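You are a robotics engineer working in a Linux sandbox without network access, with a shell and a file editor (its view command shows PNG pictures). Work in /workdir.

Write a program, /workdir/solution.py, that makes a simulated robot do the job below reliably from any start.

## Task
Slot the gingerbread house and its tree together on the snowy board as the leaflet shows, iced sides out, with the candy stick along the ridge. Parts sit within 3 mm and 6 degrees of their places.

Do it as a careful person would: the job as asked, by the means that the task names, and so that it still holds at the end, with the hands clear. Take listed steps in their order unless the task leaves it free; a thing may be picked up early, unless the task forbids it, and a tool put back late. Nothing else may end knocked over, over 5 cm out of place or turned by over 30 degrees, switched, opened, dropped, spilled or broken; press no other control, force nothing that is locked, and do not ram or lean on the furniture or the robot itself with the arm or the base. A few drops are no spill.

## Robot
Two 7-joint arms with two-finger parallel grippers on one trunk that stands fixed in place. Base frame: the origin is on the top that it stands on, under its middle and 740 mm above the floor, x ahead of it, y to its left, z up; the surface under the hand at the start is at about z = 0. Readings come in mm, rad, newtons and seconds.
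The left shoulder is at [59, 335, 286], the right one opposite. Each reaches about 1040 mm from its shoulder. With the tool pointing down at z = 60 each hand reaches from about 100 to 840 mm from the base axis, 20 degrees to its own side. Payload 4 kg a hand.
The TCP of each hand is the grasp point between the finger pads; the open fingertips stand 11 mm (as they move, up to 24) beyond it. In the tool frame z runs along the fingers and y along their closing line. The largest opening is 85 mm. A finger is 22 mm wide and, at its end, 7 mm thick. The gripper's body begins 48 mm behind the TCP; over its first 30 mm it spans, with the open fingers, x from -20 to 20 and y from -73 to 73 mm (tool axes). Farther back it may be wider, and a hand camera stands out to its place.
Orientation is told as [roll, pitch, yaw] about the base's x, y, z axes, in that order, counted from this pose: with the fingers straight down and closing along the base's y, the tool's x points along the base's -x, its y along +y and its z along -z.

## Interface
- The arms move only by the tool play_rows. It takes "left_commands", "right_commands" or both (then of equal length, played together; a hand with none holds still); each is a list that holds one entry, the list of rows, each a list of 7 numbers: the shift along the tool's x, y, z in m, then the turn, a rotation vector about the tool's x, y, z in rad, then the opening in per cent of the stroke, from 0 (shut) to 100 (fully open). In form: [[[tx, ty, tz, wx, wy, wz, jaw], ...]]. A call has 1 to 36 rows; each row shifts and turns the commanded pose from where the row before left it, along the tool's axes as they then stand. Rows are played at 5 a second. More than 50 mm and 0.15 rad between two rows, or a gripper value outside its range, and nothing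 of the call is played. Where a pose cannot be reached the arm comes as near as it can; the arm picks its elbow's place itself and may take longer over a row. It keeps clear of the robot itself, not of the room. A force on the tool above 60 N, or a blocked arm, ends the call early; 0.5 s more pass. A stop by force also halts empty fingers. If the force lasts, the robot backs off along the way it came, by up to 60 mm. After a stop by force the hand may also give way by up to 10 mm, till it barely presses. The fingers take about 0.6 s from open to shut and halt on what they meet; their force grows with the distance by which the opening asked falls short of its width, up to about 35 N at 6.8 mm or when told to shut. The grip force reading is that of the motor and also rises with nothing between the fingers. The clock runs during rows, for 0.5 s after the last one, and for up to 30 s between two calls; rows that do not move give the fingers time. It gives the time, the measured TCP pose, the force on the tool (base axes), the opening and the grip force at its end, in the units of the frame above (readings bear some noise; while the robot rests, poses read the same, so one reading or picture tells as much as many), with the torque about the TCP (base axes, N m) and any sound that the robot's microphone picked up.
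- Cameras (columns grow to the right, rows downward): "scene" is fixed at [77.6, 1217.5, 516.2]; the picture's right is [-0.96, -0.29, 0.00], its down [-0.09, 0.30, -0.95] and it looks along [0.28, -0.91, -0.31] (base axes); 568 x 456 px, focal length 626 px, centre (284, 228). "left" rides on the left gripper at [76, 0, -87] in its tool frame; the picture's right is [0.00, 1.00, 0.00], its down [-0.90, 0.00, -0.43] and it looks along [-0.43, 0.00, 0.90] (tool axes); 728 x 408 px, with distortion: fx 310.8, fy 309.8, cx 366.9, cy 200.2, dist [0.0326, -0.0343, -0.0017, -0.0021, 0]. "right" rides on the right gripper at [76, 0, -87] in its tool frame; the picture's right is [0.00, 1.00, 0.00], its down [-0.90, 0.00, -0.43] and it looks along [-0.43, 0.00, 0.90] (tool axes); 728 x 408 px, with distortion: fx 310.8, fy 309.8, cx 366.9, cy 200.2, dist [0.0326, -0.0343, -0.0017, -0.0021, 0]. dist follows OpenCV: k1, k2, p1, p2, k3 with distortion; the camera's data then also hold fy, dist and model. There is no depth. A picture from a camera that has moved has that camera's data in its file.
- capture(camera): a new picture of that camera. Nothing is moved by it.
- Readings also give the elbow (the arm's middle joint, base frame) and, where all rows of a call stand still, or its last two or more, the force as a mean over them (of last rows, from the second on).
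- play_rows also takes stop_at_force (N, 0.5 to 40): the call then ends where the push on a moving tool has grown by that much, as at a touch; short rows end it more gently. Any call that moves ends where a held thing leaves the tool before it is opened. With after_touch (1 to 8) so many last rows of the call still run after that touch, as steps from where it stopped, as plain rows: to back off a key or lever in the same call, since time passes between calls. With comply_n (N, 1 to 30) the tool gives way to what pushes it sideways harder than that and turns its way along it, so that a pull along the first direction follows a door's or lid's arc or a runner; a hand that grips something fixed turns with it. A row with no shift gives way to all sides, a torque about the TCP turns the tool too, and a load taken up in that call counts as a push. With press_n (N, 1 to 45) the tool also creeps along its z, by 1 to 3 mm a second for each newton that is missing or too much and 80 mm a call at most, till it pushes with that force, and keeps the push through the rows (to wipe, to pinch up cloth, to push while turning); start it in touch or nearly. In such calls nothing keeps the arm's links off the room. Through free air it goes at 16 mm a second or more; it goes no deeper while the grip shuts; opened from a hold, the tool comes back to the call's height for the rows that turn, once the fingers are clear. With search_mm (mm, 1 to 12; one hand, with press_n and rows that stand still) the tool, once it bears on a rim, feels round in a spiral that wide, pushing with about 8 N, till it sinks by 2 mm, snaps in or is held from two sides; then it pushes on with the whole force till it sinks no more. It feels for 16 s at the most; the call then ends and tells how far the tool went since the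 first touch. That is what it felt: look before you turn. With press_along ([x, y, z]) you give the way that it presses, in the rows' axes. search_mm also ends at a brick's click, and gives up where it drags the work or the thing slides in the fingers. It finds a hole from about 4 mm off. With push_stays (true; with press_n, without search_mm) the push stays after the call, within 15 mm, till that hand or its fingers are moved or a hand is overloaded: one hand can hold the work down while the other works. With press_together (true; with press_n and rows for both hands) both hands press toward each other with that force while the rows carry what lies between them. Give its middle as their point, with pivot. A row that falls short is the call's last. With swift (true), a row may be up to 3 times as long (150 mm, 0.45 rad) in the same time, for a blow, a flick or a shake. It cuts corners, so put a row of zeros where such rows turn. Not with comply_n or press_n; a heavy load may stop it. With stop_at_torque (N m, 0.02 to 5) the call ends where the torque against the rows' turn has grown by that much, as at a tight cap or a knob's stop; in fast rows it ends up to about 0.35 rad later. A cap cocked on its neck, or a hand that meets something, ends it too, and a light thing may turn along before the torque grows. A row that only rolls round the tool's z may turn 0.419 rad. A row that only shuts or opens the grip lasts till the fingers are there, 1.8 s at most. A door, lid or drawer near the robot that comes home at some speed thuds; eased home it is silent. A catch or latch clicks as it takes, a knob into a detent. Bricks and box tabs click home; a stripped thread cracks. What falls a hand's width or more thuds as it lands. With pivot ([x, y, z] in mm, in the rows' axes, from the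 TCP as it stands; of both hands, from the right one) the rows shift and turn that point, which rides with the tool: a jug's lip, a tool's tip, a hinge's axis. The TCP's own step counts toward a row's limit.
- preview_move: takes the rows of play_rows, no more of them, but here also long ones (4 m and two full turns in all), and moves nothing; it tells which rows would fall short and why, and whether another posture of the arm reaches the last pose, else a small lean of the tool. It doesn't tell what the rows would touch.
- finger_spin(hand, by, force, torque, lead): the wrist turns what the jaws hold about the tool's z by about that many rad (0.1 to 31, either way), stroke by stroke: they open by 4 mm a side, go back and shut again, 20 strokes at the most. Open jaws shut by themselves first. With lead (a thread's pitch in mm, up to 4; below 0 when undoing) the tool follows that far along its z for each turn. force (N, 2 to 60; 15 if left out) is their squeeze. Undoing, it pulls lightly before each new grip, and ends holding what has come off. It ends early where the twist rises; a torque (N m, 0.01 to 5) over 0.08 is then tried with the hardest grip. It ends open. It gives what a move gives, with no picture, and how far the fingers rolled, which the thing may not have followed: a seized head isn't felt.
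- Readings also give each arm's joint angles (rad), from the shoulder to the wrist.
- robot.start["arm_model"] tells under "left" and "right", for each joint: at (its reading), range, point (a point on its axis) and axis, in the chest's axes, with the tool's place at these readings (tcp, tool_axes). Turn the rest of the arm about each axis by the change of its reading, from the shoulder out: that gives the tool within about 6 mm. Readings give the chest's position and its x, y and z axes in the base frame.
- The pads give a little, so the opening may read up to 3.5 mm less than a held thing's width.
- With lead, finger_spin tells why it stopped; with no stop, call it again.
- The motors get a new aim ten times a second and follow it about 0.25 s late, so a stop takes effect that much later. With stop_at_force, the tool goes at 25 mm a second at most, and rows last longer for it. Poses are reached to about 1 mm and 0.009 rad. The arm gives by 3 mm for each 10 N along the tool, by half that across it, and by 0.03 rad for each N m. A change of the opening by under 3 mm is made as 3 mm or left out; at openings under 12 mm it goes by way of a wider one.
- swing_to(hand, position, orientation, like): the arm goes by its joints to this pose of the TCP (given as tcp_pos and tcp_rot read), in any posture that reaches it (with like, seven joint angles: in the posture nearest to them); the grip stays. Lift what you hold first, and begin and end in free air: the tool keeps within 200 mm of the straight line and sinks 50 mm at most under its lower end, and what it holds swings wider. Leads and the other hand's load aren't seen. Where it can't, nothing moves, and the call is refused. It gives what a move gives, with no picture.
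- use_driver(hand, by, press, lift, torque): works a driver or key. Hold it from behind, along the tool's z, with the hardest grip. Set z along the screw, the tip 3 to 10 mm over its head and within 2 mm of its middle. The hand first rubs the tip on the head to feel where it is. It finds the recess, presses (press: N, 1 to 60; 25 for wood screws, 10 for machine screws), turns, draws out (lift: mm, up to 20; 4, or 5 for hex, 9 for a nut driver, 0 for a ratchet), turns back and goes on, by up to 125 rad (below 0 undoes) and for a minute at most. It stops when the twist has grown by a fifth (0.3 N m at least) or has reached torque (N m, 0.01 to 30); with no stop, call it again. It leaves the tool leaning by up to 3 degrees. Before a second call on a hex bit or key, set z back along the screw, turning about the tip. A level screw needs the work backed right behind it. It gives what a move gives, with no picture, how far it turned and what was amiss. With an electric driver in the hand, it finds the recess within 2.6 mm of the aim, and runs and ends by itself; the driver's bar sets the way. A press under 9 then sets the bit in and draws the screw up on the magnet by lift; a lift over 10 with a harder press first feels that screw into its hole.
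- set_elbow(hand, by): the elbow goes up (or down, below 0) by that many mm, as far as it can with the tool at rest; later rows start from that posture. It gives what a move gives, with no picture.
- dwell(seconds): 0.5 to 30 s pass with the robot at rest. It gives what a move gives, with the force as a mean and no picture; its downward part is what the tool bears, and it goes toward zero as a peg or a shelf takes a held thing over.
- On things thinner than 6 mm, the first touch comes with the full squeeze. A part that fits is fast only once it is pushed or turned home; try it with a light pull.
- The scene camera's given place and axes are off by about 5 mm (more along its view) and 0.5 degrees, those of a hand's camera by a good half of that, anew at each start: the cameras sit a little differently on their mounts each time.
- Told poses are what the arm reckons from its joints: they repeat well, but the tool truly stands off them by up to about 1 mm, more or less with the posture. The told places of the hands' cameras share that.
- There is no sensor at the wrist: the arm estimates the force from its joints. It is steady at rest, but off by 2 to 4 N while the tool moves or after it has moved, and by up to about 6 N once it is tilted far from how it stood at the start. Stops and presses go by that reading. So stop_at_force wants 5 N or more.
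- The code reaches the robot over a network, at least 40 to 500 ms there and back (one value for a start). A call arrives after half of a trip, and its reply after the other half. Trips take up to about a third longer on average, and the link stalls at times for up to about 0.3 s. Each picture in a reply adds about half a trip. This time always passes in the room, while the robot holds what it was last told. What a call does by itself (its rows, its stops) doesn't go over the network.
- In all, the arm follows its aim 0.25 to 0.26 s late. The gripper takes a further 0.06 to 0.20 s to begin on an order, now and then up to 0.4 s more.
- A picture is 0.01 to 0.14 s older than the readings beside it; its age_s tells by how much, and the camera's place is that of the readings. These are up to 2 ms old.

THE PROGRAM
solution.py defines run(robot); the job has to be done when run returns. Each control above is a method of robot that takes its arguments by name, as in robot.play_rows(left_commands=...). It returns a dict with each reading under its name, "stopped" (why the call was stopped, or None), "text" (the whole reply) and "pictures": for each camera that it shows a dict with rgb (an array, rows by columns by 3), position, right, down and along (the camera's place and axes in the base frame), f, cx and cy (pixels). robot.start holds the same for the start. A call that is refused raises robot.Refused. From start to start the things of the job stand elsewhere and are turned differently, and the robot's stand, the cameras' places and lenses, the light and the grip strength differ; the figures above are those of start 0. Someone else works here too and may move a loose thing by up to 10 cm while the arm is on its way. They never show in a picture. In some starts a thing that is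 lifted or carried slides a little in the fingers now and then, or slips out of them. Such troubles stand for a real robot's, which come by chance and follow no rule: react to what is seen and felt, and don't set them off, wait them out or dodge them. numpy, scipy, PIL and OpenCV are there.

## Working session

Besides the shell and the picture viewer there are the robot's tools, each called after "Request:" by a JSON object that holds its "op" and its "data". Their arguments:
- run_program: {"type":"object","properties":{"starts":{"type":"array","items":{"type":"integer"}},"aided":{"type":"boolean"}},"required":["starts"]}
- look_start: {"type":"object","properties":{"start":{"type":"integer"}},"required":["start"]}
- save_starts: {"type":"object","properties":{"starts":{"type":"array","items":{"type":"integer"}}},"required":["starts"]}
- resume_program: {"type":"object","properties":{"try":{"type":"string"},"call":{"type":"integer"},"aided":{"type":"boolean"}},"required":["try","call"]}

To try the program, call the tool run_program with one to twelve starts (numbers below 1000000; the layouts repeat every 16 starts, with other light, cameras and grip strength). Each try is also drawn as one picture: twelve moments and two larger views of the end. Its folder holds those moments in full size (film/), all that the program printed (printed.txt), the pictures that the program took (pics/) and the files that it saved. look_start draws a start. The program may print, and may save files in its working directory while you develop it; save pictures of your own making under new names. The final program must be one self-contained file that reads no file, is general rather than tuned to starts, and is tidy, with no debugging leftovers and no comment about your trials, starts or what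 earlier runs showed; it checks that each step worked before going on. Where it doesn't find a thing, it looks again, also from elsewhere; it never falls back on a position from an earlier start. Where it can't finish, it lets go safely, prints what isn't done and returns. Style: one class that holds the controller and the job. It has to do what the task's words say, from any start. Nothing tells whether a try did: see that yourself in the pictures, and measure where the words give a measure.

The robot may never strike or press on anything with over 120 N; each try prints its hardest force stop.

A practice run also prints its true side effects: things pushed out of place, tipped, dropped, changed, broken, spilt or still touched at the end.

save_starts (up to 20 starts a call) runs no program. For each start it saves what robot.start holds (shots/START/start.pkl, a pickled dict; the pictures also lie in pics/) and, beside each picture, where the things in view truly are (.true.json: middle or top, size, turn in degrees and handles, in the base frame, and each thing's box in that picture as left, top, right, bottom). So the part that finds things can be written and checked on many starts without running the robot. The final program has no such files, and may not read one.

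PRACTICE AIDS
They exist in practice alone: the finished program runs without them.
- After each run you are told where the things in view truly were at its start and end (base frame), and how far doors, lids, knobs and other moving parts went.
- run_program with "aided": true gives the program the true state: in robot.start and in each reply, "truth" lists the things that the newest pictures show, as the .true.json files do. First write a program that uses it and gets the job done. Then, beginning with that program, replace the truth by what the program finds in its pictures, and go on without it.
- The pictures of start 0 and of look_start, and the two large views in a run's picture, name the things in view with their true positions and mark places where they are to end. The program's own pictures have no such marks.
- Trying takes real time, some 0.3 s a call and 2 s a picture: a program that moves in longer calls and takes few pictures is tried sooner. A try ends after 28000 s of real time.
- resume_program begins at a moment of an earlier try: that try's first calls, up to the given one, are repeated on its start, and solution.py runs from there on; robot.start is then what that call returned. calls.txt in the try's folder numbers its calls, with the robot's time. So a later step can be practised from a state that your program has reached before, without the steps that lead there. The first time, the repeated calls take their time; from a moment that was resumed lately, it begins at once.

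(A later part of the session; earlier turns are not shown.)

```bash
cd /workdir; cat src/c_vision.py src/c_search.py
```

```text
# ---------------------------------------------------------------------------------- pictures

def ramp(values, low, high):
    return np.clip((values - low) / (high - low), 0, 1)


def camera_pose(picture):
    told = shift(*picture["position"])
    told[:3, :3] = np.transpose([picture["right"], picture["down"], picture["along"]])
    return shift(*picture["position"]) @ turn(rotation_vector(told))


def make_view(picture, hand, tool, mount, opening):
    """A hand's picture with its camera's pose, maps of the colours sought, and the hand in it."""
    rgb = picture["rgb"].astype(np.float32)
    logs = np.log(cv2.GaussianBlur(rgb, (0, 0), 0.7) + 8)
    warm, yellow = logs[..., 0] - logs[..., 1], logs[..., 1] - logs[..., 2]
    light = logs[::4, ::4, 1] >= np.percentile(logs[::4, ::4, 1], 60)
    warm -= np.median(warm[::4, ::4][light])
    yellow -= np.median(yellow[::4, ::4][light])
    colours = {"brown": ramp(warm, 0.25, 0.42) * ramp(yellow - 0.2 * warm, 0.03, 0.15),
               "red": ramp(warm, 0.12, 0.4) * ramp(yellow - 0.2 * warm, 0.08, 0.0),
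               "green": ramp(-warm, 0.12, 0.35) * ramp(yellow, 0.05, 0.25),
               "blue": ramp(-warm - yellow, 0.05, 0.25)}
    balls = hand_balls(opening)
    return Record(image=cv2.GaussianBlur((rgb / 255) ** 1.5, (0, 0), 0.7), colours=colours, hand=hand,
                  tool=tool, pose=tool @ mount, balls=np.c_[apply(tool, balls[:, :3]), balls[:, 3]],
                  focal=np.array([picture["f"], picture["fy"]]), dist=np.array(picture["dist"]),
                  centre=np.array([picture["cx"], picture["cy"]]), size=np.array(rgb.shape[1::-1]))


def project(view, points):
    """The pixels of points, and which of them lie within the picture."""
    local = (points - view.pose[:3, 3]) @ view.pose[:3, :3]
    depth = np.maximum(local[..., 2], 1)
    x, y = local[..., 0] / depth, local[..., 1] / depth
    square = x * x + y * y
    k1, k2, p1, p2, k3 = view.dist
    r2 = np.minimum(square, 2.2)
    gain = 1 + r2 * (k1 + r2 * (k2 + r2 * k3)) + 2 * (p1 * y + p2 * x)
    pixels = np.stack([x * gain + p2 * r2, y * gain + p1 * r2], -1) * view.focal + view.centre
    within = (local[..., 2] > 20) & (square < 2.2) & ((pixels > 3) & (pixels < view.size - 4)).all(-1)
    return np.clip(pixels, -3000, 3000), within


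def lens(view):
    return np.array([[view.focal[0], 0, view.centre[0]], [0, view.focal[1], view.centre[1]], [0, 0, 1]])


def rays(view, pixels):
    flat = cv2.undistortPoints(pixels.astype(float)[:, None], lens(view), view.dist)[:, 0]
    return np.c_[flat, np.ones(len(flat))] @ view.pose[:3, :3].T


def sample(image, pixels):
    """The values of an image at pixels given in rows and columns."""
    return cv2.remap(image, pixels.astype(np.float32), None, cv2.INTER_LINEAR, borderMode=cv2.BORDER_REPLICATE)


def cross2(a, b):
    return a[..., 0] * b[..., 1] - a[..., 1] * b[..., 0]


def hidden(view, points, things):
    """Which points the hand or one of the things hides from the camera."""
    eye = view.pose[:3, 3]
    length, way = norm(points - eye), unit(points - eye)

    def behind(centres, radii):
        along = way @ (centres - eye).T
        return (norm(centres - eye) ** 2 - along ** 2 < radii ** 2) & (along > 0) & (along - radii < length[:, None])

    result = behind(view.balls[:, :3], view.balls[:, 3]).any(1)
    for thing in things:
        for solid in SHAPES[thing.kind]:
            if solid.role != "body":
                continue
            middle = solid.hull.mean(0)
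            near = ~result & behind(apply(thing.pose, middle[None]), norm(solid.hull - middle).max(keepdims=True))[:, 0]
            if not near.any():
                continue
            local = inverse(thing.pose @ solid.frame)
            start = apply(local, points[near])
            span = apply(local, eye) - start
            faces = (np.array([-solid.half, solid.half]) - start[:, 2:]) / (span[:, 2:] + 1e-9)
            enter, leave = np.maximum(faces.min(1), 0), np.minimum(faces.max(1), 1)
            rel = solid.corners - start[:, None, :2]
            across = cross2(span[:, None], solid.sides) + 1e-9
            along_ray, along_side = cross2(rel, solid.sides) / across, cross2(rel, span[:, None]) / across
            cuts = (along_side >= 0) & (along_side < 1) & (along_ray > enter[:, None])
            result[near] = (enter < leave) & ((cuts.sum(1) % 2 == 1) | (cuts & (along_ray < leave[:, None])).any(1))
    return result


def visible_edges(view, thing, others):
    """A thing's edge points that show in a view: point, tangent, way out, and what kind of edge.

    The kind is 1 for an outline, with the thing's colour inside; -1 for a mark, with that colour
    outside; 0 for an edge between two faces that both show, or of a piece without one colour.
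    """
    eye = apply(inverse(thing.pose), view.pose[:3, 3])
    found = []
    for solid in SHAPES[thing.kind]:
        edges = solid.edges
        sight = unit(eye - edges[:, 0])
        facing = (edges[:, 2:] * sight[:, None]).sum(-1)
        if solid.role == "mark":
            out, kind, shows = edges[:, 3], -np.ones(len(edges)), facing[:, 0] > 0.25
        else:
            out, crease = edges[:, 2] + edges[:, 3], facing.min(1) > 0
            sharp = (edges[:, 2] * edges[:, 3]).sum(1) < 0.8
            kind = 1.0 * (~crease & (solid.colour is not None))
            shows = np.where(crease, sharp & (facing.min(1) > 0.12), facing.max(1) > 0)
        shows &= abs((edges[:, 1] * sight).sum(1)) < 0.95
        found.append(np.c_[edges[:, 0], edges[:, 1], unit(out), kind][shows])
    found = np.vstack(found)
    found = found[project(view, apply(thing.pose, found[:, :3]))[1]]
    return found[~hidden(view, apply(thing.pose, found[:, :3] + 0.5 * found[:, 6:9]), [thing] + others)]


def edge_profiles(view, thing, edges, reach):
    """Looks across each edge, so many pixels to either side, for where the picture has it.

    Gives the places and strengths of the best candidates, the edges' points, and by how many
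    pixels an edge moves when its point does.
    """
    points = apply(thing.pose, edges[:, :3])
    pixels = project(view, points)[0]
    slopes = project(view, points[:, None] + 0.1 * np.eye(3))[0] * 10 - pixels[:, None] * 10
    tangent, out = (np.einsum("ni,nij->nj", edges[:, k:k + 3] @ thing.pose[:3, :3].T, slopes) for k in (3, 6))
    normal = unit(tangent[:, ::-1] * [1, -1])
    normal *= np.where((normal * out).sum(1) < 0, -1, 1)[:, None]
    steps = np.arange(-reach - 7, reach + 8)
    line = pixels[:, None] + normal[:, None] * steps[:, None]
    profile = sample(view.image, line)
    colour = sample(view.colours[SHAPES[thing.kind][0].colour], line)
    change = norm(profile[:, 7:-5] - profile[:, 5:-7])
    before, here, after = change[:, :-2], change[:, 1:-1], change[:, 2:]
    peak = (here >= before) & (here > after)
    place = steps[7:-7] + np.clip((before - after) / (2 * (before + after - 2 * here) - 1e-6), -0.5, 0.5)
    count = 2 * reach + 1
    inner, outer = (np.mean([colour[:, 7 + side * k:7 + side * k + count] for k in (2, 2, 3, 5, 7)], 0)
                    for side in (-1, 1))
    kind = edges[:, 9:]
    own, other = np.where(kind < 0, outer, inner), np.where(kind < 0, inner, outer)
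    likely = np.where(kind == 0, 0.3 * ramp(own + other, -0.5, 1), np.maximum(own * (1 - 0.8 * other), 0.2 if thing.kind == "candy" else 0.04))
    strength = peak * likely * ramp(here / (norm(profile[:, 7:-7]) ** 0.7 + 0.02), 0.03, 0.3)
    best = np.argsort(-strength, 1)[:, :4]
    pull = np.einsum("nij,nj->ni", slopes, normal)
    return np.take_along_axis(place, best, 1), np.take_along_axis(strength, best, 1), points, pull


def leverage(frame, points, pull):
    """How edges at these points move in the picture as they are shifted and turned in a frame."""
    local = pull @ frame[:3, :3]
    return np.c_[local, np.cross(apply(inverse(frame), points), local)]


def fit(views, things, spread, others=(), reaches=(12, 5, 3), mounts=None):
    """Moves things, by about the spread (in their own axes), till their edges lie on those seen.

    Blur lets a colour grow or shrink by part of a pixel, which is fitted along.  So are the mounts
    of the cameras, if they are given.  Each thing is left with the count of its outline points
    that show, and with its support: the share of them that the pictures have.
    """
    stiffness = np.array([np.r_[spread, 0.6]] * len(things) + [[3, 3, 4, 0.006, 0.006, 0.006, 1]] * 2) ** -2.0
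    gone, stiffness = np.zeros(stiffness.shape), stiffness.ravel()
    scene = list(things) + [other for other in others if all(other is not thing for thing in things)]
    for thing in things:
        thing.shown, thing.support = 0, 0.0
    for reach in reaches:
        blocks = []
        for index, thing in enumerate(things):
            for view in views:
                edges = visible_edges(view, thing, [other for other in scene if other is not thing])
                if len(edges):
                    place, strength, points, pull = edge_profiles(view, thing, edges, reach)
                    slope = np.zeros((len(edges),) + gone.shape)
                    slope[:, index] = np.c_[leverage(thing.pose, points, pull), edges[:, 9]]
                    if mounts:
                        slope[:, len(things) + HANDS.index(view.hand), :6] = -leverage(view.pose, points, pull)
                    blocks.append((place - edges[:, 9:] * gone[index, 6], strength,
                                   slope.reshape(len(edges), -1), np.where(edges[:, 9], index, -1)))
        if not blocks:
            return
        place, strength, slope, owner = map(np.concatenate, zip(*blocks))
        step = np.zeros(len(stiffness))
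        for width in np.geomspace(reach / 2, max(0.7, reach / 8), 8):
            miss = place - (slope @ step)[:, None]
            belief = strength * np.exp(-0.5 * (miss / width) ** 2)
            weight = strength * belief / (belief.sum(1, keepdims=True) + 0.1) / (1 + width)
            normal = slope.T @ (slope * weight.sum(1)[:, None]) + np.diag(stiffness)
            step += np.linalg.solve(normal, slope.T @ (weight * miss).sum(1) - stiffness * (gone.ravel() + step))
        gone += step.reshape(gone.shape)
        found = (ramp(strength, 0.05, 0.15) * (abs(place - (slope @ step)[:, None]) < 1.3)).max(1)
        moves = [offset(row[:6]) for row in step.reshape(gone.shape)]
        for index, thing in enumerate(things):
            thing.pose = thing.pose @ moves[index]
            thing.shown = (owner == index).sum()
            thing.support = found[owner == index].sum() / max(thing.shown, 1)
        if mounts:
            for hand, move in zip(HANDS, moves[len(things):]):
                mounts[hand] = mounts[hand] @ move
            for view in views:
                view.pose = view.tool @ mounts[view.hand]


# ---------------------------------------------------------------------------------- finding things

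def make_probes(kind, count=36):
    """Points on a thing that show its colour, and as many just beside it."""
    solid = SHAPES[kind][0]
    if kind == "candy":
        along = np.linspace(-52, 52, count)
        beside = np.c_[along, np.resize([11, -11], count), 0 * along]
        beside[::4] = np.outer(np.resize([63, -63, 68, -68], len(beside[::4])), X)
        return np.vstack([np.outer(along, X), beside])
    random = np.random.default_rng(0)
    flat = random.uniform(solid.corners.min(0) - 20, solid.corners.max(0) + 20, (6000, 2))
    depth = -outline_distance(solid, flat)
    on, beside = (depth > 2.5) & (depth < 16), (depth < -4) & (depth > -9)
    if kind == "board":
        on, beside = abs(depth - 4) < 2, abs(abs(depth - 2) - 18) < 2
    flat = np.vstack([flat[on][:count], flat[beside][:count]])
    return apply(solid.frame, np.c_[flat, np.full(len(flat), solid.half * (kind == "board"))])


PROBES = {kind: make_probes(kind) for kind in SHAPES}
MIDDLE = {kind: (hull.min(0) + hull.max(0)) / 2 for kind, hull in HULLS.items()}


def chart(view, kind, known):
    """A view without distortion: its projection, and a map of where the colour of a kind shows.

    The map has a second layer that tells where neither the hand nor a known thing is.
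    """
    colour = view.colours[SHAPES[kind][0].colour]
    if kind in ("wall", "gable", "roof"):
        colour = np.maximum(colour, cv2.erode(view.colours["red"], np.ones((5, 5))))
    if kind == "candy":
        colour = ramp(colour, 0.05, 0.45)
    size = {"candy": 9, "roof": 13}.get(kind, 5)
    colour = cv2.morphologyEx(colour, cv2.MORPH_CLOSE, cv2.getStructuringElement(cv2.MORPH_ELLIPSE, (size, size)))
    free = np.ones(colour.shape, np.uint8)
    for thing in sorted(known, key=lambda thing: thing.kind != "board"):
        for solid in SHAPES[thing.kind]:
            pixels, within = project(view, apply(thing.pose, solid.hull))
            if within.any() and (solid.role == "body" or thing.kind == "board"):
                cv2.fillConvexPoly(free, cv2.convexHull(pixels.round().astype(np.int32)), int(solid.role == "mark"))
    for ball, pixel in zip(view.balls, project(view, view.balls[:, :3])[0]):
        depth = (ball[:3] - view.pose[:3, 3]) @ view.pose[:3, 2]
        if depth > 2.5 * ball[3]:
            cv2.circle(free, pixel.astype(int).tolist(), int(1.2 * ball[3] * view.focal[0] / depth), 0, -1)
    layers = cv2.GaussianBlur(np.dstack([colour * free, free]).astype(np.float32), (0, 0), 1.2)
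    matrix = lens(view)
    return Record(projection=(matrix @ inverse(view.pose)[:3]).astype(np.float32),
                  layers=cv2.undistort(layers, matrix, view.dist), view=view, seeds=np.argwhere(colour * free > 0.7))


def contrast(charts, kind, poses):
    """How much better than nothing a thing at each of these poses explains the charts."""
    probes = np.c_[PROBES[kind], np.ones(len(PROBES[kind]))].astype(np.float32).T
    half, poses = probes.shape[1] // 2, poses.astype(np.float32)
    total = np.zeros(len(poses))
    for own in charts:
        image = ((own.projection @ poses).reshape(-1, 4) @ probes).reshape(len(poses), 3, -1)
        depth = np.where(image[:, 2] > 20, image[:, 2], np.float32(1e-3))
        values = cv2.remap(own.layers, image[:, 0] / depth, image[:, 1] / depth, cv2.INTER_NEAREST)
        on, beside = values[:, :half].mean(1), values[:, half:].mean(1)
        total += on[:, 0] - 0.35 * on[:, 1] - beside[:, 0]
    return total


def settle(kind, turns, ground):
    """The height of a thing's middle when it rests, so turned, on that ground."""
    return ground - (turns[:, 2] @ (HULLS[kind] - MIDDLE[kind]).T).min(1)


def mismatch(kind, pose, other):
    """How far the corners of a shape at one pose lie from those at another, whichever way round."""
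    corners = apply(pose, HULLS[kind])
    return min(norm(corners - apply(other @ turn(Z * angle), HULLS[kind])).max() for angle in (0, np.pi))


def guesses(kind, views, known, fallen):
    """The likeliest poses of a thing: as it comes, or fallen and lying in any way."""
    random = np.random.default_rng(len(views))
    charts = [chart(view, kind, known) for view in views]
    seeded = [own for own in charts if len(own.seeds) > 15]
    if not seeded:
        return []
    each = (12000 if fallen else 6000) // len(seeded)
    eyes = np.repeat([own.view.pose[:3, 3] for own in seeded], each, 0)
    sights = np.vstack([rays(own.view, own.seeds[random.integers(len(own.seeds), size=each), ::-1]) for own in seeded])
    total = len(eyes)
    tilts = np.zeros((total, 3))
    if fallen and kind != "board":
        flat = np.pi / 2 * (np.array([1, -1]) + (kind not in PLATES))
        tilts[:, 0] = random.choice(flat, total)
        tilts[::2, :2] = random.uniform(-np.pi, np.pi, (total, 2))[::2] * [1, 0.5]
    turns = Rotation.from_euler("yxz", np.c_[tilts[:, [1, 0]], random.uniform(-np.pi, np.pi, total)]).as_matrix()
    ground = 0 if kind == "board" else random.uniform(0, SNOW, total) if fallen else TRAY + 12 * (kind == "candy")
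    height = settle(kind, turns, ground)
    arm = np.einsum("nij,nj->ni", turns, PROBES[kind][random.integers(len(PROBES[kind]) // 2, size=total)] - MIDDLE[kind])
    middles = eyes + sights * ((height + arm[:, 2] - eyes[:, 2]) / np.minimum(sights[:, 2], -0.05))[:, None] - arm
    freedom = np.array([1, 1, 0.7, 1, 1, 1] if fallen else [1, 1, 0, 0, 0, 1]) * [1, 1, 1, 0.018, 0.018, 0.018]

    def as_poses():
        poses = np.tile(np.eye(4), (len(turns), 1, 1))
        poses[:, :3, :3], poses[:, :3, 3] = turns, middles - turns @ MIDDLE[kind]
        return poses

    def scores():
        sunk = np.maximum(settle(kind, turns, -2) - middles[:, 2], 0)
        far = norm(np.maximum(abs(middles - WORKSPACE[0]) - WORKSPACE[1], 0))
        return contrast(charts, kind, as_poses()) - 0.05 * (sunk + far)

    score, brood = scores(), 20
    for keep, stride in [(160, 8), (120, 6), (80, 5), (60, 4), (40, 3), (30, 2), (25, 2), (20, 1.5), (20, 1)]:
        order = np.argsort(-score)
        cells = np.c_[middles[order] // 14, abs(turns[order, :2, 0]) // 0.35, turns[order, 2, 1:] // 0.5]
        chosen = order[np.sort(np.unique(cells, axis=0, return_index=True)[1])[:keep * (1 + fallen)]]
        turns, middles = np.repeat(turns[chosen], brood, 0), np.repeat(middles[chosen], brood, 0)
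        steps = random.normal(size=(len(turns), 6)) * freedom * stride
        steps[::brood] = 0
        turns, middles = Rotation.from_rotvec(steps[:, 3:]).as_matrix() @ turns, middles + steps[:, :3]
        score = scores().reshape(-1, brood)
        best = score.argmax(1) + brood * np.arange(len(score))
        turns, middles, score = turns[best], middles[best], score.max(1)
    kept = []
    for index in np.argsort(-score):
        pose = as_poses()[index]
        if score[index] > max(0.15, 0.3 * score.max()) and all(mismatch(kind, pose, other) > 8 for other in kept):
            kept.append(pose)
    return kept[:8 if fallen else 4]


WORKSPACE = np.array([(480, 0, 70), (470, 620, 70)])     # its middle, and half of its size


def shade(views, thing, others, points, colour):
    """The mean of a colour at points of a thing, wherever they show, and how many did."""
    values = []
    for view in views:
        places = apply(thing.pose, points)
        pixels, within = project(view, places)
        shows = within & ~hidden(view, places, [thing] + others)
        values += sample(view.colours[colour], pixels[None])[0][shows].tolist()
    return sum(values) / max(len(values), 1), len(values)


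def read_stripes(views, candy, others):
    """Shifts the candy stick along itself to the middle of its stripes; tells how plain they are."""
    along = np.arange(-75, 75.1, 0.5)
    red, seen, plain = np.zeros(len(along)), np.zeros(len(along)), 0.0
    for view in views:
        eye = apply(inverse(candy.pose), view.pose[:3, 3])
        angles = np.arctan2(eye[2], eye[1]) + np.linspace(-1.1, 1.1, 9)
        ring = 5 * np.c_[0 * angles, np.cos(angles), np.sin(angles)]
        points = apply(candy.pose, along[:, None, None] * X + ring)
        pixels, within = project(view, points)
        shows = within[:, 4] & ~hidden(view, points[:, 4], others)
        values = sample(view.colours["red"], pixels)
        red += shows * (values.max(1) - 0.45) / norm(eye) ** 2
        seen += shows / norm(eye) ** 2
        shows &= abs(along) < 50
        if shows.sum() > 60:
            wave = values[shows, 4] - values[shows, 4].mean()
            plain = max(plain, abs(np.mean(wave * np.exp(2j * np.pi * along[shows] / STRIPE))) / (wave.std() + 0.03))
    window = np.r_[-np.ones(12), np.ones(215), -np.ones(12)]
    match = np.correlate(red / np.maximum(seen, 1e-12), window, "valid")
    best = np.flatnonzero(match > match.max() - 0.4).mean()
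    candy.pose = candy.pose @ shift((best - (len(match) - 1) / 2) / 2)
    return plain


def measure(views, thing, spread, others, reaches=(12, 5, 3)):
    """Fits one thing to the views, and tells whether they show it there."""
    others = [other for other in others if other is not thing]
    fit(views, [thing], spread, others, reaches)
    if thing.kind == "candy":
        thing.support *= ramp(read_stripes(views, thing, others), 0.2, 0.45)
    return is_seen(thing)


RAILS = np.array([(x + side, y, SNOW + 8) for x in (-81, 9) for side in (-8, 8) for y in range(-24, 25, 6)])
PANES = {"wall": [(x + dx, z) for x in (-17, 17) for dx in (-4, 4) for z in (26, 38)],
         "gable": [(x, z) for x in (-4, 4) for z in (22, 32, 66, 74)]}
AS_IT_CAME = [8, 8, 0.5, 0.01, 0.003, 0.08]
ANY_WAY = [8, 8, 8, 0.1, 0.1, 0.1]


def right_way_round(views, thing, others):
    """Turns the board round if its rails say so, or a plate if its icing does; False if unclear."""
    ways = [Record(kind=thing.kind, pose=thing.pose @ turn(Z * angle)) for angle in (0, np.pi)]
    if thing.kind == "board":
        votes = [shade(views, way, others, RAILS, "blue")[0] * 5 for way in ways]
    elif thing.kind in PANES:
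        panes = np.array([(x, -THICK / 2 - 0.6, z) for x, z in PANES[thing.kind]])
        facing = [[view for view in views if unit(apply(inverse(way.pose), view.pose[:3, 3]))[1] < -0.25] for way in ways]
        votes = [(0.55 - brown) * min(count / 4, 2) for brown, count in
                 (shade(own, way, others, panes, "brown") for own, way in zip(facing, ways))]
    else:
        return True
    thing.pose = ways[np.argmax(votes)].pose
    return abs(votes[0] - votes[1]) > 0.3


def middle_of(thing):
    return apply(thing.pose, MIDDLE[thing.kind])


def find(kinds, views, known, fallen=False):
    """Things of these kinds (one for each entry) that the views show beside the known things."""
    wanted, found = list(kinds), []
    while wanted:
        scene, before = known + found, len(found)
        candidates = [Record(kind=kind, pose=pose, place=None, fallen=fallen)
                      for kind in dict.fromkeys(wanted) for pose in guesses(kind, views, scene, fallen)]
        for thing in candidates:
            measure(views, thing, ANY_WAY if fallen else AS_IT_CAME, scene, (8, 4))
        for thing in sorted(candidates, key=lambda thing: -thing.support):
            if thing.kind in wanted and is_seen(thing):
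                charts = [chart(view, thing.kind, known + found) for view in views]
                if contrast(charts, thing.kind, thing.pose[None]) > 0.15:
                    wanted.remove(thing.kind)
                    found.append(thing)
        if len(found) == before:
            break
    return found


def is_seen(thing):
    return thing.shown >= 30 and thing.support >= {"candy": 0.4, "roof": 0.45}.get(thing.kind, 0.55)
```

```bash
cd /workdir; ls runs/010_start2; for s in 2 7 8; do grep -h roof runs/010_start$s/trace.txt runs/010_start$s/printed.txt 2>/dev/null | cut -c1-600 | head -24; done; cat runs/009_start0/trace.txt | grep -E "squeeze|slot_in|check|next_plan" | cut -c1-200 | head -60
```

```text
calls.txt
film
film.png
pics
printed.txt
solution.py
trace.txt
roof 20.8 A [(21.6, 1.3), (21.6, 0.8), (21.1, 2.1)]
roof 20.8 C [(21.6, 0.9), (21.1, 2.5), (21.6, 1.3)]
roof 20.4 A [(21.1, 3.3), (21.1, 3.3), (21.6, 2.1)]
roof 20.4 C [(21.1, 3.0), (21.1, 3.5), (21.1, 3.0)]
roof 20.8 A [(21.6, 1.7), (21.6, 0.3), (21.2, 1.2)]
roof 20.8 C [(21.6, 1.1), (21.2, 1.1), (21.6, 0.5)]
roof 20.4 A [(21.6, 1.8), (21.2, 2.2), (21.2, 2.1)]
roof 20.4 C [(21.6, 2.1), (21.6, 2.4), (21.2, 1.5)]
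roof 20.8 A [(21.1, 1.7), (21.1, 0.1), (21.1, 1.8)]
roof 20.8 C [(21.1, 0.4), (21.1, 0.7), (21.1, 0.1)]
roof 20.4 A [(21.1, 2.1), (20.8, 2.1), (21.1, 1.1)]
roof 20.4 C [(21.1, 2.4), (21.1, 0.2), (21.1, 2.1)]
10 22.4 next_plan  wall right place 0 cost 4 grip [0.0, 0.0, 52.0, 0.0, -0.0, 179.1]
29 54.6 next_plan  wall right place 0 cost 5 grip [0.0, 0.0, 52.0, 0.0, -0.0, 0.0]
47 84.6 squeeze True 6.8 4.9N
56 94.0 slot_in True off[0.2, -0.4, 0.8, 0.1, 0.0, -0.1] f[1.1, 2.0, 3.6]
61 99.4 check True wall s0.89 err[-0.7, 0.1, -4.2] tilt0 place 0 off[0.3, -0.4, 0.9, 0.1, 0.3, -0.1]
61 99.4 next_plan  wall right place 1 cost 7 grip [0.0, 0.0, 52.0, 0.0, -0.0, 0.0]
69 111.6 squeeze True 6.8 4.7N
78 124.6 slot_in True off[-0.3, 0.0, -0.6, -0.1, 0.2, 0.0] f[-0.4, 0.2, 2.1]
83 129.6 check True wall s0.85 err[-0.0, 0.1, -4.8] tilt0 place 1 off[-0.0, 0.8, 0.3, 0.3, 0.3, 0.1]
83 129.6 next_plan  gable right place 1 cost 4 grip [0.0, 0.0, 94.0, 0.0, -0.0, 179.1]
91 142.4 squeeze True 6.8 4.3N
100 155.3 slot_in True off[0.6, -1.4, 2.6, -0.2, 0.0, 0.4] f[-1.1, 1.7, -1.6]
105 160.9 check True gable s0.79 err[-0.6, 0.0, -3.2] tilt0 place 1 off[0.3, -0.6, 0.9, 0.1, -0.1, 0.2]
105 160.9 next_plan  gable right place 0 cost 6 grip [0.0, 0.0, 94.0, 0.0, -0.0, 179.1]
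113 172.2 squeeze True 6.8 4.9N
122 185.5 slot_in True off[1.0, 0.1, 2.4, -0.1, -0.6, 0.2] f[-0.1, 0.8, 5.2]
127 191.3 check True gable s0.80 err[1.0, -0.1, -3.7] tilt0 place 0 off[1.2, 0.3, 0.6, -0.0, -0.1, 0.3]
127 191.3 next_plan  roof right place 1 cost 9 grip [-6.2, 0.0, 34.4, 0.0, -19.9, 0.0]
135 202.4 squeeze True 21.6 2.0N
144 215.9 slot_in True off[-1.0, -0.4, -1.1, -0.8, -0.3, 0.9] f[-0.5, 1.1, 1.6]
149 221.3 check True roof s0.79 err[1.8, 0.3, -2.6] tilt40 place 1 off[-0.5, 0.4, 0.1, -0.6, 0.4, 1.0]
149 221.3 next_plan  roof right place 0 cost 17 grip [6.2, 0.0, 34.4, 0.0, 19.9, 0.0]
157 234.4 squeeze True 21.3 2.2N
166 245.8 slot_in True off[0.4, -1.1, -2.0, 0.8, -0.2, 0.8] f[1.3, 1.8, -0.1]
171 251.9 check True roof s0.85 err[-2.2, -0.3, -2.5] tilt40 place 0 off[-0.8, -0.6, 0.6, 0.7, 0.1, 0.8]
171 251.9 next_plan  candy right place 0 cost 19 grip [-7.0, 0.0, 20.7, 0.0, -19.9, 0.0]
179 264.8 squeeze True 9.6 34.4N
188 275.8 slot_in False off[0.8, 0.5, 8.3, -0.2, -0.0, -0.6] f[-0.1, 0.9, -1.2]
197 283.9 slot_in True off[1.1, 1.8, 7.8, 0.2, -0.0, -1.4] f[0.2, 1.2, -2.1]
202 289.0 check True candy s0.82 err[0.1, -0.4, -3.8] tilt90 place None off[4.3, -0.4, 0.0, 0.1, 0.2, 0.5]
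202 289.0 next_plan  candy right place 0 cost 2 grip [0.0, 0.0, 20.5, 0.0, -0.0, 0.0]
227 330.2 next_plan  candy right place 0 cost 4 grip [0.0, 0.0, 20.5, 0.0, -0.0, 0.0]
256 382.4 next_plan  short tree right place 0 cost 5 grip [0.0, 0.0, 56.0, 0.0, -0.0, 179.1]
265 404.7 squeeze True 6.5 27.1N
274 415.5 slot_in True off[-1.0, 0.1, 2.2, 0.0, -0.1, 0.2] f[1.2, -0.1, -2.9]
279 421.9 check True short tree s0.81 err[1.0, 0.2, -2.2] tilt0 place 0 off[-0.0, 0.3, 0.3, -0.5, 0.4, -0.4]
279 421.9 next_plan  tall tree right place 0 cost 5 grip [0.0, 0.0, 90.5, 0.0, -0.0, 179.1]
287 432.5 squeeze True 6.8 2.6N
296 446.4 slot_in True off[0.0, 0.5, 3.0, 0.0, -0.2, -0.0] f[-1.4, -0.1, 3.8]
301 452.1 check True tall tree s0.84 err[-0.0, -0.7, -4.9] tilt0 place 0 off[-1.3, 1.2, -0.0, -0.2, -0.1, -0.0]
301 452.1 next_plan  None
```

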